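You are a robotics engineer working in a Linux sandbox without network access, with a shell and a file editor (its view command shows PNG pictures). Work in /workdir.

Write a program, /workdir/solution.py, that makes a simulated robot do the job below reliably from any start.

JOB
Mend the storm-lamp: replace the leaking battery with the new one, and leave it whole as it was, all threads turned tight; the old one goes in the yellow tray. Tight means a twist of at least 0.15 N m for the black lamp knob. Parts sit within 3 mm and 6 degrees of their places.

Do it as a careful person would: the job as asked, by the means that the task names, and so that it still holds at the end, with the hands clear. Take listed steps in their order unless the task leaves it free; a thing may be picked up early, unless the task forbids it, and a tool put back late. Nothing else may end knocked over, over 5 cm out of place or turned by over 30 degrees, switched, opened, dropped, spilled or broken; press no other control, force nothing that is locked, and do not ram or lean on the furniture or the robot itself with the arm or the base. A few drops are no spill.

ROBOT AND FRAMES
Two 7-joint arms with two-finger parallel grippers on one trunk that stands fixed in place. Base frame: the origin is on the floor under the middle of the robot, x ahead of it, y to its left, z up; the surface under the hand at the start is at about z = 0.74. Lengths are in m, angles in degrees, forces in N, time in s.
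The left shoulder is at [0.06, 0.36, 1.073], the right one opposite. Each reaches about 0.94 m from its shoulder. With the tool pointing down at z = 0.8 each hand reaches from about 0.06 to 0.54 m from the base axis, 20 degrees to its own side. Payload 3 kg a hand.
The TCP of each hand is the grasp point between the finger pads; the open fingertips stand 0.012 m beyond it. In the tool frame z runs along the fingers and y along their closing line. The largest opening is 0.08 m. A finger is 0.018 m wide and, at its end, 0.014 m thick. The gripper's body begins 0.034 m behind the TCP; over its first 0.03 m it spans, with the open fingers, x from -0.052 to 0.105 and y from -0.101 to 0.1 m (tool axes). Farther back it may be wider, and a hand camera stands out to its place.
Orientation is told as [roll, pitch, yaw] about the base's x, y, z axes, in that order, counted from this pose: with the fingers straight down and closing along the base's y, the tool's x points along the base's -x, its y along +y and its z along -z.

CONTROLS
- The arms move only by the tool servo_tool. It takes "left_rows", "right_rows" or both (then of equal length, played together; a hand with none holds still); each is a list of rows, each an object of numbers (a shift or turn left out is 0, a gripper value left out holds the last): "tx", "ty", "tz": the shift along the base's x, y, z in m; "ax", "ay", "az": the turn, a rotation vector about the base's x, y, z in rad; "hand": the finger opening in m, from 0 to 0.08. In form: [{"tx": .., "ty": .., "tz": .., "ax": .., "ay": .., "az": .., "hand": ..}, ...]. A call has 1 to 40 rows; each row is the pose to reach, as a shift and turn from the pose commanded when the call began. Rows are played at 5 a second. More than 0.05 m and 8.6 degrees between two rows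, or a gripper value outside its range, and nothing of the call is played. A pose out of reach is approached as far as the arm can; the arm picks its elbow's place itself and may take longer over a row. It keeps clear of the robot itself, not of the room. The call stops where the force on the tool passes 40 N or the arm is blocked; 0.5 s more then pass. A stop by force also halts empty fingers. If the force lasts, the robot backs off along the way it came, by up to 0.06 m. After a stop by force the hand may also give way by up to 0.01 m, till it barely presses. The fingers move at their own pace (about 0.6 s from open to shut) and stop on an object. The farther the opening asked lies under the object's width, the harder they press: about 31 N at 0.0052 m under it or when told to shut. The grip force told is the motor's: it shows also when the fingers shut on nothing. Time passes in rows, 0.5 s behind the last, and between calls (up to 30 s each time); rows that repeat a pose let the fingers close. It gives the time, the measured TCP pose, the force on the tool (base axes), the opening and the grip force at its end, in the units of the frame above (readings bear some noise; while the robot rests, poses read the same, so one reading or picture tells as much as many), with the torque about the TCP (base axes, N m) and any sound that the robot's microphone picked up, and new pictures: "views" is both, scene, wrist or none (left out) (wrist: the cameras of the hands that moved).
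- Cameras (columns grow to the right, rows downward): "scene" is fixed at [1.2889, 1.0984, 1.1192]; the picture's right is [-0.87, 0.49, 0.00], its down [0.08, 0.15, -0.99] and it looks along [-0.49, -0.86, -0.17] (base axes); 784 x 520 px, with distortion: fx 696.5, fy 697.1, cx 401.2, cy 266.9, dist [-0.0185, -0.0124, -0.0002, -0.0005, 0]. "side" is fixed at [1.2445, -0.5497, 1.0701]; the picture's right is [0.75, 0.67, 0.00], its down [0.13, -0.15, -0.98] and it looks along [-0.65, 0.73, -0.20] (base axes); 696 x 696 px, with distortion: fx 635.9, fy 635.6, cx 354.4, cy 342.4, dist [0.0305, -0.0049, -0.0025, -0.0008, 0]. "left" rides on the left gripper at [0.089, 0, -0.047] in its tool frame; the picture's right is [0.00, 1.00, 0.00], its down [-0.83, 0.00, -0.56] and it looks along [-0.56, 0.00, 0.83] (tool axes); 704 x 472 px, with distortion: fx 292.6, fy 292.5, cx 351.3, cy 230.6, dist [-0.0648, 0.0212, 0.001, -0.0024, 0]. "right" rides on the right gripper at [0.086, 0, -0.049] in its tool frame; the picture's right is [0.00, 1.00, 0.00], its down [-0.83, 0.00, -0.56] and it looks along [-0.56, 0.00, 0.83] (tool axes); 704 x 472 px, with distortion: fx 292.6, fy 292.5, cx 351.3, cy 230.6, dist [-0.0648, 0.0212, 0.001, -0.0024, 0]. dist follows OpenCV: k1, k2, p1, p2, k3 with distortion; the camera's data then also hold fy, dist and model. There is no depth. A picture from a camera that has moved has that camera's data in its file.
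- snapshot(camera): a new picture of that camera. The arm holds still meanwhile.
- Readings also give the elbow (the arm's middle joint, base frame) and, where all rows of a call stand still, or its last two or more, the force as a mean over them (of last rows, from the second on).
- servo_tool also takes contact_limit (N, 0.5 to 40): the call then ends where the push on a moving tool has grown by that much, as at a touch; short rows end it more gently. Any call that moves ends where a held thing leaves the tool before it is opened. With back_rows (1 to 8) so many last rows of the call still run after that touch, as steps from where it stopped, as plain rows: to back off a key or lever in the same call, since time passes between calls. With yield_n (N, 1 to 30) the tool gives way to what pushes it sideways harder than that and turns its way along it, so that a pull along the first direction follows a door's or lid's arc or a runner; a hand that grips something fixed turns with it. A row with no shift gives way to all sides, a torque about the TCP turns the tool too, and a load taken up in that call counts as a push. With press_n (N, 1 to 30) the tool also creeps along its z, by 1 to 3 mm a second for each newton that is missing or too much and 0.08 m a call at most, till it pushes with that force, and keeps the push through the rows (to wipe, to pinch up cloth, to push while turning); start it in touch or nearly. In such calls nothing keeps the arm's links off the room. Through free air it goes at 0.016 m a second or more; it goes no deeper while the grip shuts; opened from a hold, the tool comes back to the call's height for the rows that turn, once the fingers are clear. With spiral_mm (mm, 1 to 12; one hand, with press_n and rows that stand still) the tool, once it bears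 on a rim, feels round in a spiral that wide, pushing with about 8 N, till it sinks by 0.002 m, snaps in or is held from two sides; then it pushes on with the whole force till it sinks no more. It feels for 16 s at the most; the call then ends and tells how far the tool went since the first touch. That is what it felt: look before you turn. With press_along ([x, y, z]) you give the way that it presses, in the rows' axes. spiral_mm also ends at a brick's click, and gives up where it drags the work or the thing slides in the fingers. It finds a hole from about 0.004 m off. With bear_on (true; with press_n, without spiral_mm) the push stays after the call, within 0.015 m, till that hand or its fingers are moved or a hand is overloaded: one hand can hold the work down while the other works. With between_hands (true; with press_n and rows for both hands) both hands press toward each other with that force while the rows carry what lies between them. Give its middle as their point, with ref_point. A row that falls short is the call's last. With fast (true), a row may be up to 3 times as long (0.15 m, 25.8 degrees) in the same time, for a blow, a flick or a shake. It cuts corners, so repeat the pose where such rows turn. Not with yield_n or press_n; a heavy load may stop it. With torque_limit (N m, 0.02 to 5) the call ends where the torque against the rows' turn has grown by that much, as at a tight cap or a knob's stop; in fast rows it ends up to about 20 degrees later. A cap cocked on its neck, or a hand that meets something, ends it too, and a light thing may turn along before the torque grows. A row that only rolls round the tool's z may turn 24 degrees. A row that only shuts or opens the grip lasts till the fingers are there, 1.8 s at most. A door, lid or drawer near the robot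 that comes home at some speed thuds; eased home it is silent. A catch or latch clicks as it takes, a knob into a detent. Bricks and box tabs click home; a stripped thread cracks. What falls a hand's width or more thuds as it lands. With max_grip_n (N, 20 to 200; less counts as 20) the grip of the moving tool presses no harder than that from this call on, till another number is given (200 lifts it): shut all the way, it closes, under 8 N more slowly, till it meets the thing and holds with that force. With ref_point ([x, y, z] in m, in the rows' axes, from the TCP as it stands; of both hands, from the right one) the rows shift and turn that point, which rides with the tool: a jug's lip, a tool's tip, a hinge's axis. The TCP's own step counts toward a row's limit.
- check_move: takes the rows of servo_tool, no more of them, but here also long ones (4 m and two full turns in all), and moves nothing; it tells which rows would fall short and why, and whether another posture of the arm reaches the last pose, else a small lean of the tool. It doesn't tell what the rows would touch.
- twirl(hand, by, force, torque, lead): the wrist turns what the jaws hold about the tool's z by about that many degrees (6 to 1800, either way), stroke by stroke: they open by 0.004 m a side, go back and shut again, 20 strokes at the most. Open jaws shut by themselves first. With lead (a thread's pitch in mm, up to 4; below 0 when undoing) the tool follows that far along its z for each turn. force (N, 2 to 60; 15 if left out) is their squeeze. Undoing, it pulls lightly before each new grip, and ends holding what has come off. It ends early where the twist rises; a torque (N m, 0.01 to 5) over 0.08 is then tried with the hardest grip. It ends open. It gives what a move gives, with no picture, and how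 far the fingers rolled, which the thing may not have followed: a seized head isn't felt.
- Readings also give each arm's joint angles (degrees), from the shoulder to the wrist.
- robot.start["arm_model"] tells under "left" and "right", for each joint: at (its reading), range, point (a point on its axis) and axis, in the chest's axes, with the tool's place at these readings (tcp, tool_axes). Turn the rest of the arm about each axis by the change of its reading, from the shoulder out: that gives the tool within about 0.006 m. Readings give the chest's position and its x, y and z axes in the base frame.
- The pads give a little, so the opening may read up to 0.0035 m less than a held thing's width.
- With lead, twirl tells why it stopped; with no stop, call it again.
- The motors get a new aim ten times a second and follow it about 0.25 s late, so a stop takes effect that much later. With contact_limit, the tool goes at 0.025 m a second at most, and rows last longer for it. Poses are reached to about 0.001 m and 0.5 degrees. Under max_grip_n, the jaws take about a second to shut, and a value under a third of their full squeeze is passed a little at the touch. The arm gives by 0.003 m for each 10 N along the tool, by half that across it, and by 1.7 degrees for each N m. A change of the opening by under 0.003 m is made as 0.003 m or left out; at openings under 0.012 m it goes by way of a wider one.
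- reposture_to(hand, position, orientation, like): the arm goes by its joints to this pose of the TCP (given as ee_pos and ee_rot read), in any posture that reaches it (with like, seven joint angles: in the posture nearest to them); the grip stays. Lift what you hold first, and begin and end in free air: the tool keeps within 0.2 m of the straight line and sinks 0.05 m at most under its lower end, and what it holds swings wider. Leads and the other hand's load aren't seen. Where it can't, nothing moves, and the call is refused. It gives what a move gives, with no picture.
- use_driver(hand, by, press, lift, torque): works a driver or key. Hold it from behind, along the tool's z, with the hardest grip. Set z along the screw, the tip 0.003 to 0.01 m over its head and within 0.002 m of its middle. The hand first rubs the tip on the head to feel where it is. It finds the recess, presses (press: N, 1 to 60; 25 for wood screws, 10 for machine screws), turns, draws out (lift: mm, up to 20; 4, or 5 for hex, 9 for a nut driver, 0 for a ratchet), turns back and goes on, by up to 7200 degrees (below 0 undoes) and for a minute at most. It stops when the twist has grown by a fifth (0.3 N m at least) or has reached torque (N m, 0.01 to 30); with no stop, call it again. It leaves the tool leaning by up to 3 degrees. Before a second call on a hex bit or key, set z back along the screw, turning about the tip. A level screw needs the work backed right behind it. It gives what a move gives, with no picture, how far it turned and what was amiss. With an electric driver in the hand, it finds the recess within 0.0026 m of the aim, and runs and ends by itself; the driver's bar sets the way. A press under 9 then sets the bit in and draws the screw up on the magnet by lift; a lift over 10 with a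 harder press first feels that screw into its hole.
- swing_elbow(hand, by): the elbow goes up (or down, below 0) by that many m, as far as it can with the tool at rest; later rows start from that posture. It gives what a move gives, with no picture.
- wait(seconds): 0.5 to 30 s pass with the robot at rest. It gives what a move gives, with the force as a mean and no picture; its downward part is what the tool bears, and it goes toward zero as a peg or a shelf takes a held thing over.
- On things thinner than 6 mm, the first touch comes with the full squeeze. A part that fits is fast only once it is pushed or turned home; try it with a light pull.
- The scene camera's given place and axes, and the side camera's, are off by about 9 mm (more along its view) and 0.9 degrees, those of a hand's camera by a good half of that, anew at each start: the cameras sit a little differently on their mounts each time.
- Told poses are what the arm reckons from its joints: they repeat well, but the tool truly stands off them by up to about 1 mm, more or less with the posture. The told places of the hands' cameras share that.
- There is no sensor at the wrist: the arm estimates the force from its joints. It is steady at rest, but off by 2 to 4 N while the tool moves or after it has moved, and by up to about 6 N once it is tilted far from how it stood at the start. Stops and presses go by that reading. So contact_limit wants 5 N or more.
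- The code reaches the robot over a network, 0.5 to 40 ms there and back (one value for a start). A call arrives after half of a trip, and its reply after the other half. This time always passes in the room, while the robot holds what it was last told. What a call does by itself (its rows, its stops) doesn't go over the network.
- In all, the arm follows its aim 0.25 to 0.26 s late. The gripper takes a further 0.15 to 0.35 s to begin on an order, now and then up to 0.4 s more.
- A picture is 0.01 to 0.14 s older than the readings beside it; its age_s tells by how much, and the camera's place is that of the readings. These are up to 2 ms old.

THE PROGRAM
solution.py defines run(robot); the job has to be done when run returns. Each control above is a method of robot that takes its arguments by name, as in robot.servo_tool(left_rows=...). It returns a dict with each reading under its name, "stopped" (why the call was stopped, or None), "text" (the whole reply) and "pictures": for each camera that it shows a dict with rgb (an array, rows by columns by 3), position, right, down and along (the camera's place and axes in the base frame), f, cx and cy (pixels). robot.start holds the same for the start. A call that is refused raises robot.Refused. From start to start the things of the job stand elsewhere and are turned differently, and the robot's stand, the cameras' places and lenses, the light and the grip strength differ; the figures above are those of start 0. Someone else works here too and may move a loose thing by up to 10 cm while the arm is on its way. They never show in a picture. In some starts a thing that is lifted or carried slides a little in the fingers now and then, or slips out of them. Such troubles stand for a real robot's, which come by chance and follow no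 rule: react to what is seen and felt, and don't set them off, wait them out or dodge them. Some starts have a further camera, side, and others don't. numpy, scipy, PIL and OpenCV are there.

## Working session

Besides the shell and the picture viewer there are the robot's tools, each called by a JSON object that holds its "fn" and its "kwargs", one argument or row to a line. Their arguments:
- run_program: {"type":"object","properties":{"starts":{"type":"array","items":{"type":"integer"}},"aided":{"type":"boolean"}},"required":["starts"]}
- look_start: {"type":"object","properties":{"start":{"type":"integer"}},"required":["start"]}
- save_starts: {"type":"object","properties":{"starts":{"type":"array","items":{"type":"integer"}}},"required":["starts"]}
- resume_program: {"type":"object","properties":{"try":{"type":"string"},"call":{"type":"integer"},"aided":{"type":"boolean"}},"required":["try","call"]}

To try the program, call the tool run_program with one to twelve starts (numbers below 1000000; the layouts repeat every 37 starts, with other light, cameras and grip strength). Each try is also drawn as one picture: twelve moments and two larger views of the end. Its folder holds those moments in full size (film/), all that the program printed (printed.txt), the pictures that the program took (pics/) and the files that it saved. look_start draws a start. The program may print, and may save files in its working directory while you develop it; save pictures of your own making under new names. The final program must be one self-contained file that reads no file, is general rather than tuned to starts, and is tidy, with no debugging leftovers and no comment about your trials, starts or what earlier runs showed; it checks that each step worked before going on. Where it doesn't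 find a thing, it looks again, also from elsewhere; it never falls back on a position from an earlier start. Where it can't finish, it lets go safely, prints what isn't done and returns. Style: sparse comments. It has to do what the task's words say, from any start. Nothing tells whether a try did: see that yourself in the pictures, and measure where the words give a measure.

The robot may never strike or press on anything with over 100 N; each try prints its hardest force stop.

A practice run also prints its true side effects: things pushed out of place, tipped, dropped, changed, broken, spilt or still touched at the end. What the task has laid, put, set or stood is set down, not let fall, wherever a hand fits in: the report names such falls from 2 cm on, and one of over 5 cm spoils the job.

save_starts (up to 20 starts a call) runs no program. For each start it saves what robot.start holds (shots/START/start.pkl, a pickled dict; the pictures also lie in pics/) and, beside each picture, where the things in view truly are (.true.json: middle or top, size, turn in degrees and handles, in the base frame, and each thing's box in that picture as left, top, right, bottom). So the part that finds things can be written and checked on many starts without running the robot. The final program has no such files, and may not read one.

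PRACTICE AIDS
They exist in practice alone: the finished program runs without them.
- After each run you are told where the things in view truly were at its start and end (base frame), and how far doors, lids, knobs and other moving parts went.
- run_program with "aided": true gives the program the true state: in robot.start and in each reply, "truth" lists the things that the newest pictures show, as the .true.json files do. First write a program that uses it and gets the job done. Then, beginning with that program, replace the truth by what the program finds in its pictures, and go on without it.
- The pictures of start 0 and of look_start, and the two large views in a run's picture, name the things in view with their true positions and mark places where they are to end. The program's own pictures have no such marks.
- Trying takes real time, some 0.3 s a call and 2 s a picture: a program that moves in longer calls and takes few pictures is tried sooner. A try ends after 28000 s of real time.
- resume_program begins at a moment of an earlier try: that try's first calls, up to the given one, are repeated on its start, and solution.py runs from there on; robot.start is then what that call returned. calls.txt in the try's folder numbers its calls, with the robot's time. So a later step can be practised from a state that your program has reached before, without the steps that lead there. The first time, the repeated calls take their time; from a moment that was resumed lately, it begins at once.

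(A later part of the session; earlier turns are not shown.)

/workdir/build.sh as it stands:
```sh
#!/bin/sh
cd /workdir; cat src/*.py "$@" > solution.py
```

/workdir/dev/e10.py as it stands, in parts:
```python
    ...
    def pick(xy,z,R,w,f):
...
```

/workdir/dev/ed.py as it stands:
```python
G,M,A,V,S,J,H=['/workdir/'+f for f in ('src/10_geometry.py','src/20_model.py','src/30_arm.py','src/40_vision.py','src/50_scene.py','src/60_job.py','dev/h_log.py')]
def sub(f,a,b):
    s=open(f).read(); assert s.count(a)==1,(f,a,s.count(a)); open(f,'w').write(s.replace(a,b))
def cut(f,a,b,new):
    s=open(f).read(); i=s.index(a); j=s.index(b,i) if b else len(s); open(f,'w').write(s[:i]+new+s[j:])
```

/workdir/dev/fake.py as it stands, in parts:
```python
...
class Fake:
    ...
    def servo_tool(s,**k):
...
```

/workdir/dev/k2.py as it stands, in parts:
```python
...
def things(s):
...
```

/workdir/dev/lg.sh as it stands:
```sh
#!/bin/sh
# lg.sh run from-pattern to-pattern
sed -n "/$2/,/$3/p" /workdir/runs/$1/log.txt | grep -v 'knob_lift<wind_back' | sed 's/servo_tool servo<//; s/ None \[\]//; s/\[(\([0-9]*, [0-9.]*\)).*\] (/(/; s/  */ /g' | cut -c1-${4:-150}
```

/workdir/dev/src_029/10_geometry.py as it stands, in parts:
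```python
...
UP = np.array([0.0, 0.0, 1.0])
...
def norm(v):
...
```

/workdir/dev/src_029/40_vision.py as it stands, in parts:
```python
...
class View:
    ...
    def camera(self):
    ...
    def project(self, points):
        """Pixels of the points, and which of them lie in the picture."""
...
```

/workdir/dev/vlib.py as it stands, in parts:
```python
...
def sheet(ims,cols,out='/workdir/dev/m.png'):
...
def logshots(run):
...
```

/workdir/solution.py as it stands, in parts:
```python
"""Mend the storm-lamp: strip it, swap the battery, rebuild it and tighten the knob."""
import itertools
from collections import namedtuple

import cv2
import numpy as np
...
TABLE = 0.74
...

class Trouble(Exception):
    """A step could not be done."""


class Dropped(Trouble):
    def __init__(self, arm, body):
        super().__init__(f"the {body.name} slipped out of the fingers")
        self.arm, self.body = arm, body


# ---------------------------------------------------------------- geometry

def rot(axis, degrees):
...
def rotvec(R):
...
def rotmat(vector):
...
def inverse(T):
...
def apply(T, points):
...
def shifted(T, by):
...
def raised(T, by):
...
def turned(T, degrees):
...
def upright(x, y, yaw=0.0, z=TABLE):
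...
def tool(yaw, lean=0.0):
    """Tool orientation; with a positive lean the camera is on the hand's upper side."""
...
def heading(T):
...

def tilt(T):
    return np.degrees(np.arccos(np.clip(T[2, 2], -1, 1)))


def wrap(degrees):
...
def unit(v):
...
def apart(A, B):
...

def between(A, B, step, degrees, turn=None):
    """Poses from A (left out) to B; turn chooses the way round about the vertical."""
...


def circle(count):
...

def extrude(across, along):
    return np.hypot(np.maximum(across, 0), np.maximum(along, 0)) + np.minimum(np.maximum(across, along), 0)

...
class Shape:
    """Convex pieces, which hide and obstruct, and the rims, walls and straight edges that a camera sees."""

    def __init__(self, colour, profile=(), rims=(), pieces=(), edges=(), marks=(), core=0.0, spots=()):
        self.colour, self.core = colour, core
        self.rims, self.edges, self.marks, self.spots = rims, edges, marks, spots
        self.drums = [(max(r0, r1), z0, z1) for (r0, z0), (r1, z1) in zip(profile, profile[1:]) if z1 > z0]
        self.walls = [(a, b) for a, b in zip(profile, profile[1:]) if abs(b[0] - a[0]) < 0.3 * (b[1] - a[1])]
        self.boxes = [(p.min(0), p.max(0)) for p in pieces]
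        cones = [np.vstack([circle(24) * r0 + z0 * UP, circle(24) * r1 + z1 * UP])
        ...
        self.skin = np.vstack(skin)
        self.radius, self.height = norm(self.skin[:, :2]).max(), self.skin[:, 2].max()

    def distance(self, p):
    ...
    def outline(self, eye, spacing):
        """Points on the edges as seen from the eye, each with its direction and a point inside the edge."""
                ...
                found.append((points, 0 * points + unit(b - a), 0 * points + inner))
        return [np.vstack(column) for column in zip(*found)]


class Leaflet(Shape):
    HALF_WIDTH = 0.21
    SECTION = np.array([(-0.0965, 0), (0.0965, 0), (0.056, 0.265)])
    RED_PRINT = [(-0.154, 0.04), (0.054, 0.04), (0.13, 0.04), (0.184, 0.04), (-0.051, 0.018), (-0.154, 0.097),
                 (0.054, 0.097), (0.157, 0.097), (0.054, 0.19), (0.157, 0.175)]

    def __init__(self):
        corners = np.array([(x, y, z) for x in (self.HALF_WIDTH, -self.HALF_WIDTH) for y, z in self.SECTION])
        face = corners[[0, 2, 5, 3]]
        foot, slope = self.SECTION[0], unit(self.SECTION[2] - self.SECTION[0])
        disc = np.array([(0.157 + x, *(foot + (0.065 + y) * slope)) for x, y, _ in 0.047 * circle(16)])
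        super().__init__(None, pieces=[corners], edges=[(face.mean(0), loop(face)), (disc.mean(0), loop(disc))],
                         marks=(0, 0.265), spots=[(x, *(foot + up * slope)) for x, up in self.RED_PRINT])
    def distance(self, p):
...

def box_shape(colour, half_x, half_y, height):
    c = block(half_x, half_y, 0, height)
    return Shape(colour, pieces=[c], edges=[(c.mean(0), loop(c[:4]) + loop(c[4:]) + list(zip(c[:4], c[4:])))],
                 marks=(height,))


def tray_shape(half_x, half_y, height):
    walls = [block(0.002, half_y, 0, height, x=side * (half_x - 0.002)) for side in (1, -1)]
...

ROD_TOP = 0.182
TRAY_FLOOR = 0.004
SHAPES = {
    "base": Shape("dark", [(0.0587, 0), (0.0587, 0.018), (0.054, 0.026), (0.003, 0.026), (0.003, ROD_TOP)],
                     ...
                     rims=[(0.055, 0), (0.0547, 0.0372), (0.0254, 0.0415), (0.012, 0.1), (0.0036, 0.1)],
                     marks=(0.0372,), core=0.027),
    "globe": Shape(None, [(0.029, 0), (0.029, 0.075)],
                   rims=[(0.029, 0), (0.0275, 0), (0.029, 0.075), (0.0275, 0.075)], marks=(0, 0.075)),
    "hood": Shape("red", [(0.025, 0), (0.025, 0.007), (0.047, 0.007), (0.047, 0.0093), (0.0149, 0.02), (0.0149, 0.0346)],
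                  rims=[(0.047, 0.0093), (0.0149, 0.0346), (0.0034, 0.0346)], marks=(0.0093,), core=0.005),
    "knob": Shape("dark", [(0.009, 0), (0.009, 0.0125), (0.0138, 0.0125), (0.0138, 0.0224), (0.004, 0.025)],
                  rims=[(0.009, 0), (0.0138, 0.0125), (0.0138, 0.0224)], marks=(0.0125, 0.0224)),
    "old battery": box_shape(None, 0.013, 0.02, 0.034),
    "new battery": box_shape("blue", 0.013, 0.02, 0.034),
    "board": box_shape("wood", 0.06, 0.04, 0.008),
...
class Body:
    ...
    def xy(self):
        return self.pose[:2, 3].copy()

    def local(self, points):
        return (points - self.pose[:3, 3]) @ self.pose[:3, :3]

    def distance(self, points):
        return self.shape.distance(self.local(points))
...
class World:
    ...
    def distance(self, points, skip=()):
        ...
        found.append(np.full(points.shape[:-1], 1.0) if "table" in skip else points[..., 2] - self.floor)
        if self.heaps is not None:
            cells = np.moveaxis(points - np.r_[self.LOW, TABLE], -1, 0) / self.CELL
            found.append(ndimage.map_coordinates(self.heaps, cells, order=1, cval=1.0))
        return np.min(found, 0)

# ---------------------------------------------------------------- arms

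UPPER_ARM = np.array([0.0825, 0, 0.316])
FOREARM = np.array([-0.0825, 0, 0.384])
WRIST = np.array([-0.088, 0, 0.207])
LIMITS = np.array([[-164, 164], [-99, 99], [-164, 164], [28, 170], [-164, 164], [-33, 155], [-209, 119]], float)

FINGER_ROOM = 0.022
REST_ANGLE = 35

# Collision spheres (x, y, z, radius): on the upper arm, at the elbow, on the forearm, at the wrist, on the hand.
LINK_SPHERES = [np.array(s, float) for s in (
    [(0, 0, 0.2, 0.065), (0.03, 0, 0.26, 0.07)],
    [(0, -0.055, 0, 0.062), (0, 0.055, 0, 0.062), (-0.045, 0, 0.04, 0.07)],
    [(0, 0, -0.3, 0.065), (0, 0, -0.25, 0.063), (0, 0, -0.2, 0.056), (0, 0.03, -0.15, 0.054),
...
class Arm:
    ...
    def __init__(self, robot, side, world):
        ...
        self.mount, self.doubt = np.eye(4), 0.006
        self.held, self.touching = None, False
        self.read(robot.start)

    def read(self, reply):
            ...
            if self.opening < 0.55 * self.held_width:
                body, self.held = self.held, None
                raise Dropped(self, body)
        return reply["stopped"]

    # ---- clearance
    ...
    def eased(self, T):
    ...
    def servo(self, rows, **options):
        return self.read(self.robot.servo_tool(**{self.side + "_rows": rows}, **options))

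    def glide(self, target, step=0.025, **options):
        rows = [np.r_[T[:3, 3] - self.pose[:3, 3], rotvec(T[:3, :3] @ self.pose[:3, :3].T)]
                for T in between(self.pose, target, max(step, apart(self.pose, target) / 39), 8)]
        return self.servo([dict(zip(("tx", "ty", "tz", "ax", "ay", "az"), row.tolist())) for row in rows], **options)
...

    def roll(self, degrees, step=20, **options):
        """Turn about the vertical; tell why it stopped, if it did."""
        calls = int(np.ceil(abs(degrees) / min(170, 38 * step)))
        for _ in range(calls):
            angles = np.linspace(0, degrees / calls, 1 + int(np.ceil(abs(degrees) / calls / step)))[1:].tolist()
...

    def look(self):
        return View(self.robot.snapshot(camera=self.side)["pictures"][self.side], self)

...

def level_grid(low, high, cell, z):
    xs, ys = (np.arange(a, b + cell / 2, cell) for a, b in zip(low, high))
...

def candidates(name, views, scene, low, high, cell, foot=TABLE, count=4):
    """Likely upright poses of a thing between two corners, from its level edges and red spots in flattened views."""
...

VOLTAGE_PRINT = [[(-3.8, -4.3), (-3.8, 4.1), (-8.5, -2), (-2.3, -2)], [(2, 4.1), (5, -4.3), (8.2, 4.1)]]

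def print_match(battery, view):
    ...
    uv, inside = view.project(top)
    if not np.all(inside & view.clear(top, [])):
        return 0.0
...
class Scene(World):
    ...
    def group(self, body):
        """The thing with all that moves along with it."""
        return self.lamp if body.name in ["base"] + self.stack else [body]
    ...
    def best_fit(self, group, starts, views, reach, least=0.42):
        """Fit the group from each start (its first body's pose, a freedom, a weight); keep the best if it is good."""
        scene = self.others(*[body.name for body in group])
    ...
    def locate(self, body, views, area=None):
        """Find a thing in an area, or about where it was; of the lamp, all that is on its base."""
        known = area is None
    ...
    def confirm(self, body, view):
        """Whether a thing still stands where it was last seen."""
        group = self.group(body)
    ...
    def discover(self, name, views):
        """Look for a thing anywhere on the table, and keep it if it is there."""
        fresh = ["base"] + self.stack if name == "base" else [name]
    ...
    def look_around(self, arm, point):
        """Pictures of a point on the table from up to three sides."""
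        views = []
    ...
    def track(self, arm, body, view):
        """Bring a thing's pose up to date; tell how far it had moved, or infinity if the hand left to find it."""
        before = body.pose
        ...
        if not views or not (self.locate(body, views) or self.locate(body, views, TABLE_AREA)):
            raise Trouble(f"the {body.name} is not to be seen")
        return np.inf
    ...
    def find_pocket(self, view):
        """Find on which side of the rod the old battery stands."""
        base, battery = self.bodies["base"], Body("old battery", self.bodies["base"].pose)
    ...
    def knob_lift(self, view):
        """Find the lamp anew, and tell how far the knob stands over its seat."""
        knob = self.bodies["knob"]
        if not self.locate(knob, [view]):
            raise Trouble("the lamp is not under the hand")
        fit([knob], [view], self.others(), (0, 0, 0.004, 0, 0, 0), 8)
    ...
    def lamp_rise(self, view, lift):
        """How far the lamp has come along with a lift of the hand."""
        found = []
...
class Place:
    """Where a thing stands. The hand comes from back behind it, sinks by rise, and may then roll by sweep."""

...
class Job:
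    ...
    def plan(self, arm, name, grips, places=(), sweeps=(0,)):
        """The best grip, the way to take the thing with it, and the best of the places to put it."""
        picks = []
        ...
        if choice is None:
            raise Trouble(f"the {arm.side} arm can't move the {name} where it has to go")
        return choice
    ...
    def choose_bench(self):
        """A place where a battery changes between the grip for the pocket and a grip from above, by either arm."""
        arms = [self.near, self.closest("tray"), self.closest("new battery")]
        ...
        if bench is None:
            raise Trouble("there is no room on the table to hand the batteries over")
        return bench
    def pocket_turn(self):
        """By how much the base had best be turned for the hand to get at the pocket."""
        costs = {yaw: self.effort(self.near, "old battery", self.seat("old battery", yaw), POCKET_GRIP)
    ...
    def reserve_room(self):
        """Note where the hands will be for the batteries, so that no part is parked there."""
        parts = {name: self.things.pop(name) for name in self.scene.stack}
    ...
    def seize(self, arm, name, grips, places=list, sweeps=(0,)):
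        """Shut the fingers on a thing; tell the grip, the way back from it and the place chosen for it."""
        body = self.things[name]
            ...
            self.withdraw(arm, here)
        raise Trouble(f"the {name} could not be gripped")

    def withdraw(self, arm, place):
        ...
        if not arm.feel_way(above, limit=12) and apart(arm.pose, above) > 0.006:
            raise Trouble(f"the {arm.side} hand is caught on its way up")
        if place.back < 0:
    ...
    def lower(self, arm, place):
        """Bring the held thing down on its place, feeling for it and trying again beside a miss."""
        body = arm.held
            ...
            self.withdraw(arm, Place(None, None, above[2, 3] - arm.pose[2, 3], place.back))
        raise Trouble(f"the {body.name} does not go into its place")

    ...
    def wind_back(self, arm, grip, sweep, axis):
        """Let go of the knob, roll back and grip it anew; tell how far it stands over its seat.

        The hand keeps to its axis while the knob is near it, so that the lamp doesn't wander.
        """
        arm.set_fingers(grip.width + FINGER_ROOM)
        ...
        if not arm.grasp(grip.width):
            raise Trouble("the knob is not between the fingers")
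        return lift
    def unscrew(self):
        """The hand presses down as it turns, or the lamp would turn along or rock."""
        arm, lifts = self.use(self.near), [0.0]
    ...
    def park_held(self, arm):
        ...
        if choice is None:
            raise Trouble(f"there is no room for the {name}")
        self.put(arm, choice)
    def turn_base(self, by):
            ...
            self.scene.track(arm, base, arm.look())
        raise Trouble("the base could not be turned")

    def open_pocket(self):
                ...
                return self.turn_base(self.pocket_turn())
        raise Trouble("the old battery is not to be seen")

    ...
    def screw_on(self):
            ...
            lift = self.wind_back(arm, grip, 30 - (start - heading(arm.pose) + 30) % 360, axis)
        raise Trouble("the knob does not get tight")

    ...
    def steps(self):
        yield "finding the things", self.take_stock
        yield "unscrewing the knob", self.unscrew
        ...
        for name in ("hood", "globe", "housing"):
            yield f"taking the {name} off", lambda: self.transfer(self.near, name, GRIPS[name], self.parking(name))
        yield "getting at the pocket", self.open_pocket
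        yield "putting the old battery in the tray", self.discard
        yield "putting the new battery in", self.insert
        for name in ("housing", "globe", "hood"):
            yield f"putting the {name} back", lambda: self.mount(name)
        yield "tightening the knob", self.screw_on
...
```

```bash
cd /workdir && sed -i "s/g.d\[5\]/g.d[10]/" dev/r62.py && python dev/r62.py
```

```text
['pocket', 'new battery', 'housing', 'globe', 'hood'] [0.85 0.21] [0.85 0.21] [0.72 0.24]
left
0.188 [(0, 5), (30, 5), (60, 5), (90, 5), (120, 0), (150, 4), (180, 5), (210, 5), (240, 5), (270, 5), (300, 5), (330, 5)]
0.194 [(0, 4), (30, 4), (60, 4), (90, 4), (120, 0), (150, 3), (180, 4), (210, 4), (240, 4), (270, 4), (300, 4), (330, 4)]
0.2 [(0, 3), (30, 3), (60, 3), (90, 3), (120, 0), (150, 3), (180, 3), (210, 3), (240, 3), (270, 3), (300, 3), (330, 3)]
0.213 [(0, 0), (30, 0), (60, 0), (90, 0), (120, 0), (150, 0), (180, 0), (210, 0), (240, 0), (270, 0), (300, 0), (330, 0)]
0.22 [(0, 0), (30, 0), (60, 0), (90, 0), (120, 0), (150, 0), (180, 0), (210, 0), (240, 0), (270, 0), (300, 0), (330, 0)]
0 0.188 [0.71, 0.71, 0.71, 0.71, inf, 0.73, 0.71, 0.71, 0.71, 0.71, 0.71, 0.71]
0 0.194 [0.62, 0.62, 0.62, 0.62, inf, 0.65, 0.62, 0.62, 0.62, 0.62, 0.62, 0.62]
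0 0.213 [inf, inf, inf, inf, inf, inf, inf, inf, inf, inf, inf, inf]
-0.005 0.188 [0.56, 0.62, 0.67, 0.69, inf, 0.63, 0.56, 0.62, 0.67, 0.69, 0.67, 0.62]
-0.005 0.194 [0.45, 0.49, 0.51, 0.52, inf, 0.5, 0.45, 0.49, 0.51, 0.52, 0.51, 0.49]
-0.005 0.213 [0.31, 0.32, 0.34, 0.34, inf, 0.34, 0.31, 0.32, 0.34, 0.34, 0.34, 0.32]
-0.01 0.188 [0.47, 0.6, 0.71, 0.75, inf, 0.63, 0.47, 0.6, 0.71, 0.75, 0.71, 0.6]
-0.01 0.194 [0.38, 0.45, 0.5, 0.56, inf, 0.48, 0.38, 0.45, 0.5, 0.56, 0.5, 0.45]
-0.01 0.213 [0.22, 0.25, 0.28, 0.29, inf, 0.27, 0.22, 0.25, 0.28, 0.29, 0.28, 0.25]
[[ 24.43  70.37 -41.37  34.92  38.89  82.58   2.  ]
 [ 16.82  65.63 -16.21  36.83  15.02  78.81   7.  ]
 [  8.95  64.79   4.95  37.18  -4.57  78.15  12.  ]
 [  1.15  67.25  27.12  36.15 -25.27  80.09  17.  ]
 [ -6.15  75.45  59.51  33.13 -56.66  86.68  22.  ]]
```

```bash
cd /workdir && dev/lg.sh 034_start43 'tightening' 'end cpu' 170; grep -n "lift" runs/034_start43/log.txt | head -12 | cut -c1-100; ls runs/034_start43; cat runs/034_start43/printed.txt | tail -5
```

```text
[371 650s] == tightening the knob
[375 657s] #67 track<seize moved 0.5 knob [0.9 0.4 0.5] yaw -22 tilt 0.0/0 (50, 0.81)
[378 661s] #68 confirm True moved 0.4 knob [1.1 0. 0.5] yaw -22 tilt 0.0/0 [(61, 0.62)]
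[380 663s] grasp True 0.0276 0.028
[384 672s] #69 hold [1.6 0.4 1.7] [-0.3 0.3 0. ] knob [-1.7 -0.9 1.5] yaw -20 tilt 0.4/1 [(49, 0.75)]
[384 672s] #69 track<lower moved 0.7 base [-0. 0.2 0. ] pocket yaw -1 (210, 0.8)
[387 676s] glide<feel_way<lower row 7 (left hand): CONTACT [] [0.76, 0.1472, 0.9376] [-0.1, 0.7, 46.9] F [1.1, 0.2, 3.0] Tz 0.06 o 0.0276 
[388 678s] glide<feel_way<lower row 4 (left hand): CONTACT [] [0.7598, 0.1475, 0.9339] [-0.3, 0.0, 46.9] F [-0.2, -2.4, 2.8] Tz 0.12 o 0.0276 
[389 679s] lowered knob [0.2 0.3 1.8] F [-2.3 -3.4 6.6] at [0.759, 0.147]
[395 691s] lift 5.22 (0.929, -52.0) (107.0, 0)
[403 704s] lift 4.13 (0.928, 38.0) (90.0, 0)
[411 719s] lift 4.33 (0.927, 128.0) (72.0, 0)
[419 733s] lift 2.82 (0.927, -143.0) (71.0, 0)
[427 748s] lift 2.22 (0.926, -52.0) (71.0, 0)
[435 761s] lift 1.75 (0.925, 38.0) (71.0, 0)
[460 789s] twist False idle -0.04 0.07 0.17 -0.04 0.03 0.03 0.02 -0.11 0.12 0.02 0.05 0.09 -0.04 0.10 0.14 -0.01 0.15 0.11 0.04 0.21 0.14 -0.04 0.15 -0.10 z 0.9288
[464 795s] lift 1.21 (0.924, 130.0) (70.0, 0)
[490 824s] twist False idle -0.04 0.24 0.24 0.11 0.01 -0.04 -0.04 -0.08 0.15 0.04 -0.04 0.15 0.08 -0.05 0.08 0.15 -0.04 -0.04 0.05 0.05 -0.14 -0.12 0.01 0.07 0.15 z 0.927
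[494 830s] lift 0.30 (0.924, -141.0) (70.0, 0)
[500 837s] twist True idle -0.04 0.15 0.23 0.33 0.21 z 0.9278
[500 837s] tight ['0.15', '0.23', '0.33', '0.21']
[506 848s] end cpu 44
12:[54 96s] lift 0.51 (0.924, 21.0) (111.0, 0)
13:[62 110s] lift 1.72 (0.925, -69.0) (111.0, 0)
14:[70 124s] lift 2.29 (0.926, -159.0) (111.0, 0)
15:[78 137s] lift 3.67 (0.926, 111.0) (111.0, 0)
16:[86 150s] lift 4.18 (0.927, 21.0) (111.0, 0)
17:[94 162s] lift 6.49 (0.928, -69.0) (111.0, 0)
18:[102 175s] lift 5.96 (0.929, -158.0) (111.0, 0)
19:[110 188s] lift 6.17 (0.929, 112.0) (112.0, 0)
20:[118 201s] lift 6.79 (0.929, 22.0) (112.0, 0)
116:[395 691s] lift 5.22 (0.929, -52.0) (107.0, 0)
117:[403 704s] lift 4.13 (0.928, 38.0) (90.0, 0)
118:[411 719s] lift 4.33 (0.927, 128.0) (72.0, 0)
calls.txt
film
film.png
log.pkl
log.txt
pics
printed.txt
solution.py
[500 837s] tight ['0.15', '0.23', '0.33', '0.21']
[506 848s] end cpu 44
```

```bash
cd /workdir && for s in 38 41 49 48 40; do echo "-- $s"; grep -E "lift |twist" runs/034_start$s/log.txt | sed 's/\[[0-9]* [0-9]*s\] //' | awk '{printf "%s | ", $0}' | sed 's/lift //g; s/([0-9.]*, [-0-9.]*) //g' | cut -c1-900; echo; done
```

```text
-- 38
0.77 | 1.92 | 2.35 | 3.35 | 4.50 | 4.94 | 5.87 | 6.54 | 6.51 | 5.51 | 4.57 | 3.82 | 3.01 | 2.29 | 1.48 | twist False idle 0.00 0.09 0.22 0.20 0.14 0.22 0.15 0.04 0.06 0.13 0.09 -0.05 -0.01 0.12 0.02 0.09 0.04 -0.09 0.10 0.06 0.04 -0.04 0.12 0.02 -0.01 0.11 z 0.927 | 1.07 | twist False idle 0.00 0.03 -0.06 -0.01 0.18 -0.01 0.12 0.19 0.03 0.06 0.04 -0.01 0.02 0.13 0.01 0.04 0.08 0.03 0.08 0.05 0.10 0.09 0.06 z 0.927 | 0.30 | twist True idle 0.00 0.10 0.14 0.31 0.40 0.33 z 0.9278 | 

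-- 41
1.34 | 1.63 | 2.45 | 2.79 | 3.89 | 4.83 | 5.34 | 5.95 | 6.00 | 5.02 | 4.77 | 3.97 | 2.87 | 2.47 | 1.67 | twist False idle -0.11 -0.11 0.12 -0.17 0.00 -0.05 -0.03 0.01 0.00 0.03 0.11 0.19 -0.05 -0.03 -0.05 0.18 0.01 0.21 0.02 -0.17 -0.08 0.03 0.01 -0.03 z 0.928 | 1.01 | twist False idle -0.11 -0.11 0.23 -0.10 0.02 0.01 -0.06 -0.04 -0.05 0.13 -0.11 0.03 0.13 -0.08 -0.04 -0.07 0.09 0.11 -0.01 0.04 0.05 0.05 0.17 0.17 z 0.9291 | 0.11 | twist True idle -0.11 0.15 0.23 0.22 0.50 z 0.9274 | 

-- 49
2.08 | 2.10 | 2.76 | 3.48 | 4.30 | 5.95 | 6.50 | 6.83 | 7.21 | 6.06 | 5.70 | 4.27 | 3.59 | 3.50 | 2.33 | 2.27 | 0.33 | twist True idle -0.03 -0.09 0.13 0.16 0.43 0.36 0.53 z 0.9289 | 

-- 48
1.28 | 2.14 | 2.45 | 3.55 | 4.08 | 5.16 | 5.73 | 6.64 | 6.24 | 

-- 40
0.88 | 1.79 | 2.60 | 3.26 | 3.99 | 4.74 | 5.55 | 6.35 | 6.19 | 
```

```bash
cd /workdir && cp -r src dev/src_035
ls runs/034_start56/pics | tail -3; tail -5 runs/034_start56/log.txt | cut -c1-200; python - <<'E'
import sys; sys.path.insert(0,'/workdir/dev')
from vlib import *
ims=[]
for run in ('034_start56','034_start38','034_start41'):
    g=logshots(run)
    for i in range(g.n):
        sh=g.d[i]
        if 'new battery' in sh['bodies'] and 'new battery' in sh['truth']:
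            v=g(i); b=v.bodies['new battery']; d=norm(v.camera[:3,3]-b.pose[:3,3])
            uv,ins=v.project(b.pose[:3,3]+.017*UP)
            if d<.2 and ins and len(ims)<18 and (run=='034_start56' or i%2):
                h=int(293*.04/d); u,w=int(uv[0]),int(uv[1]); im=cv2.getRectSubPix(v.raw[...,::-1].copy(),(2*h,2*h),(u,w)); ims.append(cv2.resize(im,(200,200),interpolation=cv2.INTER_CUBIC))
sheet(ims,6)
E
```

```text
295_left.png
302_left.json
302_left.png
    raise Dropped(self, body)
<run_path>.Dropped: the new battery slipped out of the fingers
[258 446s] FAIL ('putting the new battery in',) Dropped('the new battery slipped out of the fingers')
[260 449s] hand [0.896, 0.393, 0.919] {'name': 'new battery', 'centre': [0.916, 0.398, 0.753], 'size': [0.026, 0.04, 0.034], 'yaw': 170.0, 'tilt': 90, 'foot_top_z': [0.74, 0.766]}
[260 449s] end cpu 33
```

View /workdir/dev/m.png

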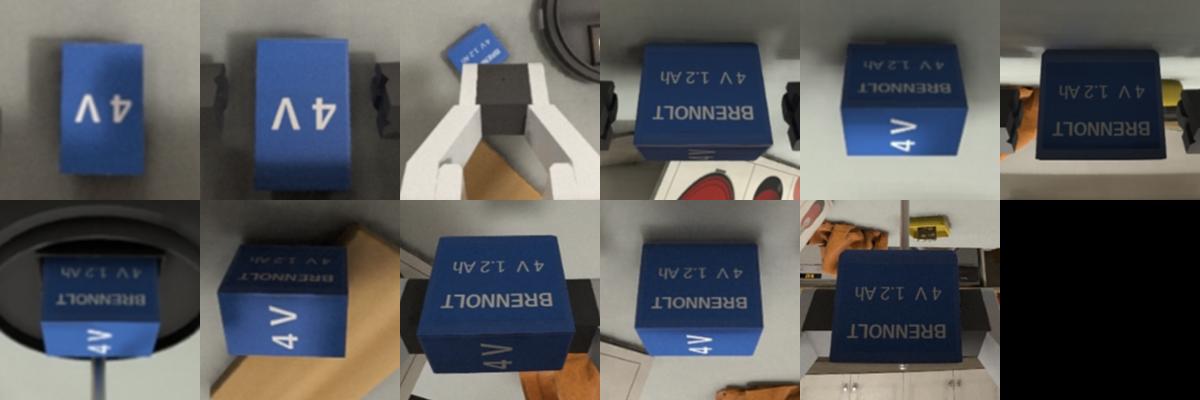

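```bash
cd /workdir && cat > dev/e36.py <<'E'
from ed import *
# ---- geometry
sub(G,'''import itertools
from collections import namedtuple
''','''import itertools
from collections import namedtuple
from functools import partial
''')
cut(G,'class Trouble','# ------------------------------------------','''class Trouble(Exception):
    """A step could not be done. If a thing is given, it has to be found and stood somewhere else first."""

    def __init__(self, text, body=None):
        super().__init__(text)
        self.body = body


''')
sub(G,'''def tilt(T):''','''def lean_of(T):
    return np.degrees(np.arctan2(T[2, 0], -T[2, 2]))


def tilt(T):''')
sub(G,'''def between(A, B,''','''def askew(A, B):
    return np.degrees(norm(rotvec(A[:3, :3].T @ B[:3, :3])))


def between(A, B,''')
# ---- model
sub(M,'''    """Convex pieces, which hide and obstruct, and the rims, walls and straight edges that a camera sees."""

    def __init__(self, colour, profile=(), rims=(), pieces=(), edges=(), marks=(), core=0.0, spots=()):
''','''    """Convex pieces, which hide and obstruct, and the rims, walls and straight edges that a camera sees.

    marks: the heights of its plainest level edges. core: the radius within which edges have another colour.
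    spots: where it is printed red. falls: how it may be turned after a fall.
    """

    def __init__(self, colour, profile=(), rims=(), pieces=(), edges=(), marks=(), core=0.0, spots=(), falls=()):
''')
sub(M,'''        self.radius, self.height = norm(self.skin[:, :2]).max(), self.skin[:, 2].max()
''','''        self.corners = np.vstack(cones + list(pieces))
        self.radius, self.height = norm(self.skin[:, :2]).max(), self.skin[:, 2].max()
        self.rests = [self.lying(R) for R in (np.eye(3), *falls)]

    def lying(self, R):
        """The pose in which it lies on z = 0, turned by R."""
        return pose(-np.min(self.corners @ R[2]) * UP, R)
''')
sub(M,'''        return [np.vstack(column) for column in zip(*found)]
''','''        return [np.vstack(column) for column in zip(*found)]

    def level_edges(self, rest, spacing):
        """Points and directions of the edges to look for from above when it lies so, and the level of each."""
        eye = apply(inverse(rest), 10 * UP)
        points, along, _ = self.outline(eye, spacing)
        along, levels = along @ rest[:3, :3].T, apply(rest, points)[:, 2]
        if tilt(rest) < 1:
            keep = np.isclose(points[:, 2:], self.marks).any(1)
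        else:
            keep = ~np.any([blocked(planes, points, eye, -0.0004) for planes in self.planes], 0)
            levels = np.round(levels / 0.006) * 0.006
        keep &= abs(along[:, 2]) < 0.5
        return apply(rest, points[keep]), along[keep], levels[keep].round(4)
''')
sub(M,'''def box_shape(colour, half_x, half_y, height):''','''def box_shape(colour, half_x, half_y, height, falls=()):''')
sub(M,'''                 marks=(height,))


def tray''','''                 marks=(height,), falls=falls)


def tray''')
sub(M,'marks=(0.0372,), core=0.027),','marks=(0.0372,), core=0.027, falls=rot("y", [90, 124])),')
sub(M,'marks=(0, 0.075)),','marks=(0, 0.075),\n                   falls=rot("y", [90])),')
sub(M,'marks=(0.0093,), core=0.005),','marks=(0.0093,), core=0.005,\n                  falls=rot("y", [142, 180])),')
sub(M,'marks=(0.0125, 0.0224)),','marks=(0.0125, 0.0224),\n                  falls=rot("y", [69, 90, 180])),')
sub(M,'box_shape(None, 0.013, 0.02, 0.034)','box_shape(None, 0.013, 0.02, 0.034, (rot("x", 90), rot("y", 90)))')
sub(M,'box_shape("blue", 0.013, 0.02, 0.034)','box_shape("blue", 0.013, 0.02, 0.034, (rot("x", 90), rot("y", 90)))')
sub(M,'''        return self.pose[:2, 3].copy()
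''','''        return self.pose[:2, 3].copy()

    @property
    def foot(self):
        return apply(self.pose, self.shape.corners)[:, 2].min()
''')
sub(M,'''        if self.heaps is not None:
            cells = np.moveaxis(points - np.r_[self.LOW, TABLE], -1, 0) / self.CELL
            found.append(ndimage.map_coordinates(self.heaps, cells, order=1, cval=1.0))
        return np.min(found, 0)''','''        if self.heaps is not None:
            cells = np.moveaxis(points - np.r_[self.LOW, TABLE], -1, 0) / self.CELL
            found.append(ndimage.map_coordinates(self.heaps, cells, order=1, cval=1.0))
        return np.min(found, 0)

    def free_spots(self, body, reserved=()):
        """Bare places for a thing, each with a cost for a tight fit and for lying in reserved space."""
        spots = level_grid(self.LOW, self.HIGH, self.CELL, TABLE)[::2, ::2].reshape(-1, 3)
        room = np.min([self.room[::2, ::2].ravel()]
                      + [self.distance(spots + z * UP, ("table", body.name)) for z in (0.004, body.shape.height)], 0)
        room -= body.shape.radius if tilt(body.pose) < 45 else norm(body.shape.corners).max()
        spots, cost = spots[room > 0.012], np.exp(-room[room > 0.012] / 0.02)
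        if len(reserved):
            cost += 1.5 * np.any(body.shape.distance(reserved[:, :3] - spots[:, None]) < reserved[:, 3], -1)
        return spots, cost

    def shun(self, point):
        """Put nothing down near this point any more."""
        self.room[norm(level_grid(self.LOW, self.HIGH, self.CELL, TABLE)[..., :2] - point) < 0.04] = 0''')
s=open(V).read(); i=s.index('def level_grid'); j=s.index('def candidates'); lg=s[i:j]
cut(V,'def level_grid','VOLTAGE_PRINT','''def candidates(name, rest, views, scene, area, cell, count):
    """Likely poses in an area of a thing that lies as rest, from its level edges and red spots in flattened views."""
    shape = SHAPES[name]
    pad = int(norm(apply(rest, shape.corners)[:, :2]).max() / cell) + 2
    grid = level_grid(area[0] - pad * cell, area[1] + pad * cell, cell, 0)
    points, along, levels = shape.level_edges(rest, 1.5 * cell)
    template = []
    for z in np.unique(levels):
        field = 0
        for view in views:
            flat, seen = view.flatten(grid + z * UP, shape.colour, scene)
            slope = np.gradient(flat, axis=0) + 1j * np.gradient(flat, axis=1)
            field = field + seen * (slope ** 2).sum(-1) / ((abs(slope) ** 2).sum(-1) + 0.025 ** 2)
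        field = ndimage.gaussian_filter(field, 0.8)
        template += [(p, -field * (t[0] - 1j * t[1]) ** 2, 2) for p, t in zip(points[levels == z], along[levels == z])]
    for p in apply(rest, np.reshape(shape.spots, (-1, 3))):
        reds = [view.flatten(grid + p[2] * UP, "red", scene) for view in views]
        template.append((p, 20 * ndimage.gaussian_filter(sum(flat[..., 0] * seen for flat, seen in reds), 0.8), 0))
    yaws = np.arange(0, 360 if shape.spots or shape.rims else 180, np.clip(90 * cell / shape.radius, 3, 12))
    yaws = [0] if shape.rims and abs(rest[2, 2]) > 0.99 else yaws
    scores = np.zeros((len(yaws), grid.shape[0] - 2 * pad, grid.shape[1] - 2 * pad))
    for (score, yaw), (p, field, folds) in itertools.product(zip(scores, yaws), template):
        i, j = pad + np.round((rot("z", yaw) @ p)[:2] / cell).astype(int)
        score += (field[i:i + score.shape[0], j:j + score.shape[1]] * np.exp(-1j * folds * np.radians(yaw))).real
    peaks = np.argwhere((scores == ndimage.maximum_filter(scores, 5, mode=("wrap", "nearest", "nearest"))) & (scores > 0))
    peaks = peaks[np.argsort(-scores[tuple(peaks.T)])[:count]]
    return [pose(grid[i + pad, j + pad], rot("z", yaws[k])) @ rest for k, i, j in peaks]


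''')
sub(G,'def extrude(',lg+'def extrude(')
sub(V,'if not np.all(inside & view.clear(top, [])):','if not np.all(inside & view.clear(top, [battery], battery)):')
# ---- arm
sub(A,'''                body, self.held = self.held, None
                raise Dropped(self, body)
''','''                body, self.held = self.held, None
                body.pose = upright(*body.xy, heading(body.pose))
                raise Trouble(f"the {body.name} slipped out of the fingers", body)
''')
sub(A,'''        self.held, self.touching = None, False
''','''        self.held, self.in_hand, self.held_width = None, None, 0.0
        self.touching = False
''')
sub(A,'''        """Turn about the vertical; tell why it stopped, if it did."""
''','''        """Turn about the vertical; tell why it stopped, if it did."""
        step = step if abs(lean_of(self.pose)) < 3 else min(step, 8)
''')
sub(A,'''    def look(self):''','''    def back_off(self):
        """Open the empty hand and raise it over the things on the table."""
        self.set_fingers(max(self.opening, self.held_width + FINGER_ROOM))
        self.rise_to(TABLE + ROD_TOP + 0.03)

    def look(self):''')
sub(A,'''    def roll(self,''','''    def rise_to(self, z):
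        if self.pose[2, 3] < z - 0.002:
            self.feel_way(raised(self.pose, z - self.pose[2, 3]), limit=12)

    def roll(self,''')
E
(cd dev && python e36.py) && cat > src/50_scene.py <<'E'


# ---------------------------------------------------------------- keeping track of things

FIXED = (0, 0, 0, 0, 0, 0)
SLIDING = (0.01, 0.01, 0, 0, 0, 0)
TURNING = (0.01, 0.01, 0, 0, 0, 5)
ROCKING = (0.01, 0.01, 0.004, 8, 8, 5)
TABLE_AREA = np.array([(0.3, -0.7), (1.15, 0.7)])
# Places, yaws and leans from which a hand sees its half of the table.
SURVEYS = [[((0.66, 0.1, 1.17), -20, 5), ((0.7, 0.42, 1.17), -40, 15), ((0.42, 0.44, 1.2), 0, 0)],
           [((0.5, 0.12, 1.2), 20, 0), ((0.72, 0.25, 1.15), -70, 10), ((0.55, 0.5, 1.2), 30, 10)]]


def around(point, reach):
    return point + [[-reach], [reach]]


class Scene(World):
    """The world as the hands' cameras find it. The stack tells what sits on the lamp's base, and where."""

    def __init__(self, robot):
        super().__init__()
        self.arms = [Arm(robot, side, self) for side in ("left", "right")]
        self.arm = self.arms[0]
        self.stack = dict(SEATS)

    def use(self, arm):
        """Let one arm work and the other rest."""
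        if arm is not self.arm:
            self.arm.rest()
            self.arm = arm
        return arm

    def closest(self, name):
        return min(self.arms, key=lambda arm: norm(arm.kin.shoulder[:2] - self.bodies[name].xy))

    @property
    def lamp(self):
        return [self.bodies[name] for name in ("base", *self.stack)]

    def group(self, body):
        """The thing with all that moves along with it."""
        return self.lamp if body.name in ("base", *self.stack) else [body]

    def restack(self):
        for name, seat in self.stack.items():
            self.bodies[name].pose = self.bodies["base"].pose @ seat

    def stack_up(self, body):
        self.stack[body.name] = inverse(self.bodies["base"].pose) @ body.pose

    # ---- in given pictures

    def best_fit(self, group, starts, views, reach, least):
        """Fit the group from each start (its first body's pose, a freedom, a weight); keep the best if it is good."""
        scene = self.others(*[body.name for body in group])
        found = []
        for T, freedom, weight in starts:
            copies = [Body(body.name, T @ inverse(group[0].pose) @ body.pose) for body in group]
            count, share = fit(copies, views, scene, freedom, reach)
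            found.append((count * share * weight, share, copies))
        score, share, copies = max(found, key=lambda f: f[0], default=(0, 0, None))
        if score < 8 or share < least:
            return False
        for body, copy in zip(group, copies):
            body.pose = copy.pose
        return True

    def locate(self, body, views, area=None):
        """Find a thing in an area, or about where it was; of the lamp, all that is on its base."""
        known, group = area is None, self.group(body)
        first, key = group[0], max(group, key=lambda b: (b.shape.radius > 0.04, b.pose[2, 3]))
        seat = inverse(first.pose) @ key.pose
        rest = upright(0, 0, heading(first.pose)) @ seat
        cell = np.clip(key.shape.radius / 10, 0.002 if known else 0.004, 0.008)
        found = candidates(key.name, shifted(rest, -rest[:3, 3] * [1, 1, 0]), views, self.others(*[b.name for b in group]),
                           around(body.xy, 0.13) if known else area, cell, 1 if body.name == "leaflet" else 3)
        poses = [T @ inverse(seat) for T in found]
        freedom = SLIDING if group[-1].shape.rims and tilt(first.pose) < 45 else TURNING
        starts = [(T, freedom, 1) for T in poses]
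        if known:
            poses.append(first.pose)
            starts.append((first.pose, SLIDING if group[-1].name == "pocket" else freedom, 1.15))
        if first.name == "new battery" and "board" in self.bodies:
            rocked = [pose((0, 0, 0.005), rot(axis, by)) for axis in "xy" for by in (15, -15)]
            for T in poses:
                if self.bodies["board"].distance(T[:3, 3]) < 0.03:
                    T = upright(*T[:2, 3], heading(T))
                    starts += [(raised(T, 0.008), TURNING, 1)] + [(T @ R, ROCKING, 0.85) for R in rocked]
        faint = len(views) > 2 or first.name == "globe"
        return self.best_fit(group, starts, views, 14 if known else 8, 0.3 if faint else 0.42)

    def locate_fallen(self, body, views, area):
        """Find a loose thing in an area however it lies: on the table, on the open base, or on its seat."""
        base, scene = self.bodies["base"], self.others(body.name)
        floors = [(TABLE, area, 3)]
        if "pocket" in self.stack and "housing" not in self.stack:
            floors.append((TABLE + POCKET[2, 3], around(base.xy, 0.05), 1))
        cell = np.clip(body.shape.radius / 10, 0.002 if np.ptp(area, axis=0).max() < 0.5 else 0.004, 0.008)
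        poses = [T for rest in body.shape.rests for z, where, count in floors
                 for T in candidates(body.name, raised(rest, z), views, scene, where, cell, count)]
        seat = base.pose @ self.seat(body.name)
        starts = [(T, freedom, weight) for T in poses + [seat] for freedom, weight in ((TURNING, 1), (ROCKING, 0.85))]
        if not self.best_fit([body], starts, views, 10, 0.3):
            return False
        if apart(body.pose, seat) < 0.015 and tilt(body.pose) < 15:
            self.stack_up(body)
        if body.name == "new battery":
            self.read_print(body, views)
        return True

    def seat(self, name):
        """Where a loose part rests on the base; the knob, before it is screwed on."""
        if name in SEATS:
            return raised(SEATS[name], THREAD if name == "knob" else 0)
        return self.stack.get("pocket", POCKET)

    def confirm(self, body, view):
        """Whether a thing still stands where it was last seen."""
        group = self.group(body)
        return self.best_fit(group, [(group[0].pose, (0.001, 0.001, 0, 0, 0, 0), 1)], [view], 8, 0.28)

    def discover(self, name, views):
        """Look for a thing anywhere on the table, and keep it if it is there."""
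        fresh = {name: pose(), **(self.stack if name == "base" else {})}
        self.bodies.update({n: Body(n, upright(0, 0) @ seat) for n, seat in fresh.items()})
        if self.locate(self.bodies[name], views, TABLE_AREA):
            return True
        for n in fresh:
            del self.bodies[n]
        return False

    def check_hold(self, arm, view):
        """See how the held thing sits in the fingers; tell how far it has slid down."""
        body, across = arm.held, arm.pose[:3, 1]
        axes = np.column_stack([np.cross(across, UP), across, UP])
        found = []
        for slide in (0, 0.007, 0.014, 0.021):
            copy = Body(body.name, raised(body.pose, -slide))
            count, share = fit([copy], [view], self.others(body.name), (0.003, 0.0007, 0.003, 0.7, 3, 0), 14, axes)
            found.append((share * np.sqrt(count) * (0.85 if slide else 1), share, copy.pose))
        _, share, T = max(found, key=lambda f: f[0])
        if share < 0.4:
            return 0.0
        slide, body.pose, arm.in_hand = body.pose[2, 3] - T[2, 3], T, inverse(arm.pose) @ T
        return slide

    def read_print(self, battery, views):
        """Turn a battery's frame so that the print is on its top and reads along x, as it does outward in the pocket."""
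        middle = pose(battery.shape.height / 2 * UP)
        flips = [battery.pose @ middle @ pose(R=R) @ inverse(middle) for R in (np.eye(3), *(rot(a, 180) for a in "zxy"))]
        scores = [max(print_match(Body(battery.name, T), view) for view in views) for T in flips]
        if max(scores) > 0.6:
            battery.pose = flips[np.argmax(scores)]
        elif len(views) > 1 and max(scores) < 0.45 and tilt(battery.pose) < 45:
            battery.pose = flips[2]

    def find_pocket(self, view):
        """Find on which side of the rod the old battery stands."""
        base, battery = self.bodies["base"], Body("old battery", self.bodies["base"].pose)
        scores = {}
        for yaw in range(0, 360, 6):
            battery.pose = base.pose @ turned(pose(), yaw) @ POCKET
            found = view.edges(battery, self.others(), 2)
            scores[yaw] = np.minimum(found[4].sum(1), 1).sum() if found else 0
        likely = sorted(scores, key=scores.get)[-6:]
        if not self.best_fit([battery], [(base.pose @ turned(pose(), yaw) @ POCKET, (0.001, 0.001, 0, 0, 0, 3), 1)
                                         for yaw in likely], [view], 5, 0.42):
            return False
        for name in ("pocket", "old battery"):
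            self.bodies[name] = Body(name, battery.pose)
            self.stack[name] = turned(pose(), heading(battery.pose) - heading(base.pose)) @ POCKET
        self.restack()
        return True

    def knob_lift(self, view):
        """Find the lamp anew, and tell how far the knob stands over its seat."""
        knob = self.bodies["knob"]
        if not self.locate(knob, [view]):
            raise Trouble("the lamp is not under the hand")
        fit([knob], [view], self.others(), (0, 0, 0.004, 0, 0, 0), 8)
        self.stack_up(knob)
        return self.stack["knob"][2, 3] - SEATS["knob"][2, 3]

    def lamp_rise(self, view, lift):
        """How far the lamp has come along with a lift of the hand."""
        found = []
        for z in (0, lift):
            copies = [Body(body.name, raised(body.pose, z)) for body in self.lamp]
            found.append((fit(copies, [view], self.others(), (0.001, 0.001, 0.003, 0, 0, 0), 6), copies[0].pose[2, 3]))
        return max(found)[1] - TABLE

    # ---- with new pictures

    def survey(self, places):
        """Pictures of the whole table."""
        views = []
        for arm in [self.arm] if self.arm.held else sorted(self.arms, key=lambda arm: arm is not self.arm):
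            for (x, y, z), yaw, lean in places:
                self.use(arm).travel([pose((x, y * arm.outward, z), tool(yaw * arm.outward, lean))])
                views.append(arm.look())
        return views

    def find(self, name, views):
        """Find a thing for the first time, if need be in further pictures, which are added to the views."""
        if not self.discover(name, views):
            views += self.survey(SURVEYS[1])
            if not self.discover(name, views):
                raise Trouble(f"the {name} is not to be seen")

    def look_around(self, point):
        """Pictures of a point on the table from up to three sides."""
        arm, views = self.arm, []
        for side in (0, 120, 240):
            options = [pose(np.r_[point, TABLE + height] + 0.08 * rot("z", side)[:, 0], tool(yaw, 25))
                       for yaw in range(0, 360, 45) for height in (0.2, 0.3)]
            costs = [arm.cost([T]) + T[2, 3] + abs(wrap(heading(T) - side)) / 400 for T in options]
            if np.isfinite(min(costs)):
                arm.travel([options[np.argmin(costs)]])
                views.append(arm.look())
        return views

    def search(self, body):
        """Find a thing that is not where it was: near there, or else anywhere on the table."""
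        arm = self.arm
        locate = self.locate_fallen if len(body.shape.rests) > 1 and body.name not in self.stack else self.locate
        for places in (None, *SURVEYS):
            if places is None or locate(body, self.survey(places), TABLE_AREA):
                self.use(arm if arm.held or places is None else self.closest(body.name))
                views = self.look_around(body.xy)
                if views and locate(body, views, around(body.xy, 0.2)):
                    self.use(arm)
                    return
        raise Trouble(f"the {body.name} is not to be seen")

    def track(self, body, view):
        """Bring a thing's pose up to date; tell how far it had moved, or infinity if the hand left to find it."""
        before = body.pose
        if self.locate(body, [view]):
            return apart(before, body.pose)
        self.arm.rise_to(max(TABLE + 0.13, self.arm.pose[2, 3] + 0.03))
        self.search(body)
        return np.inf
E
cat > src/60_job.py <<'E'


# ---------------------------------------------------------------- grips and places

# rest: how the thing stands on its place when it is put down with this grip.
Grip = namedtuple("Grip", "pose width force cost rest", defaults=[np.eye(4)])
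# The height at which a thing is taken, its widths there, the squeeze, and how far the hand may lean from its axis.
HANDLES = {"knob": (0.017, [0.028], 200, 180), "hood": (0.0338, [0.03], 200, 12), "globe": (0.06, [0.058], 20, 50),
           "housing": (0.076, [0.024], 200, 50), "base": (0.168, [0.006], 200, 0),
           "old battery": (0.021, [0.04, 0.026], 200, 180), "new battery": (0.021, [0.04, 0.026], 200, 180)}
LOWEST_GRIP = 0.018


def grips_on(name, leans):
    height, widths, force, _ = HANDLES[name]
    return [Grip(pose(height * UP, tool(yaw, lean)), width, force, abs(lean - leans[0]) / (60 if len(widths) == 1 else 200))
            for lean in leans for yaw, width in zip(range(0, 360, 15 if len(widths) == 1 else 90), itertools.cycle(widths))]


def righting_grips(body):
    """Grips from above on a thing however it lies; a turn about the closing line stands it up, or nearer to that."""
    grips = []
    for grip in grips_on(body.name, range(-180, 180, 10)):
        at, own = body.pose @ grip.pose, lean_of(grip.pose)
        slant = np.clip(own, -31, 50) - own
        if (abs(at[2, 1]) < 0.25 and -35 < lean_of(at) < 54 and abs(own) < HANDLES[body.name][3] + 1
                and abs(slant) < max(1 + tilt(body.pose) / 4, tilt(body.pose) - 70)):
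            held = inverse(body.pose) @ raised(at, max(body.foot + LOWEST_GRIP - at[2, 3], 0))
            rest = body.shape.lying(rotmat(np.radians(slant) * held[:3, 1]))
            grips.append(grip._replace(pose=held, cost=abs(slant) / 50 + abs(lean_of(at)) / 150 + abs(at[2, 1]),
                                       rest=raised(rest, max(LOWEST_GRIP - (rest @ held)[2, 3], 0))))
    return grips


TOP_GRIPS = grips_on("new battery", [0, 15, -15, 30, -30, 45])
POCKET_GRIP = Grip(pose((0.003, 0, 0.026), tool(180, -35)), 0.04, 200, 0)
# Grips that keep the hand off the rod.
GRIPS = {"knob": grips_on("knob", [0, 8, -8, 24]), "hood": grips_on("hood", [0, 12, -12]), "globe": grips_on("globe", [38]),
         "housing": grips_on("housing", [38]), "base": grips_on("base", [0, 8, -8]),
         "old battery": [POCKET_GRIP], "new battery": [POCKET_GRIP]}
# How far a held part stays over the rod, and from how far back the camera sees the lamp past it.
OVER_ROD = {"knob": (0.012, 0.0), "hood": (0.012, 0.04), "globe": (0.025, 0.05), "housing": (0.025, 0.09)}
NUDGES = ([pose()] * 3 + [pose(p) for p in 0.0015 * circle(4)] + [turned(pose(), yaw) for yaw in (3, -3)]
          + [pose(p) for p in 0.003 * circle(6)])


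class Place(namedtuple("Place", "T support rise back sweep cost", defaults=[None, 0.06, 0.0, 0, 0.0])):
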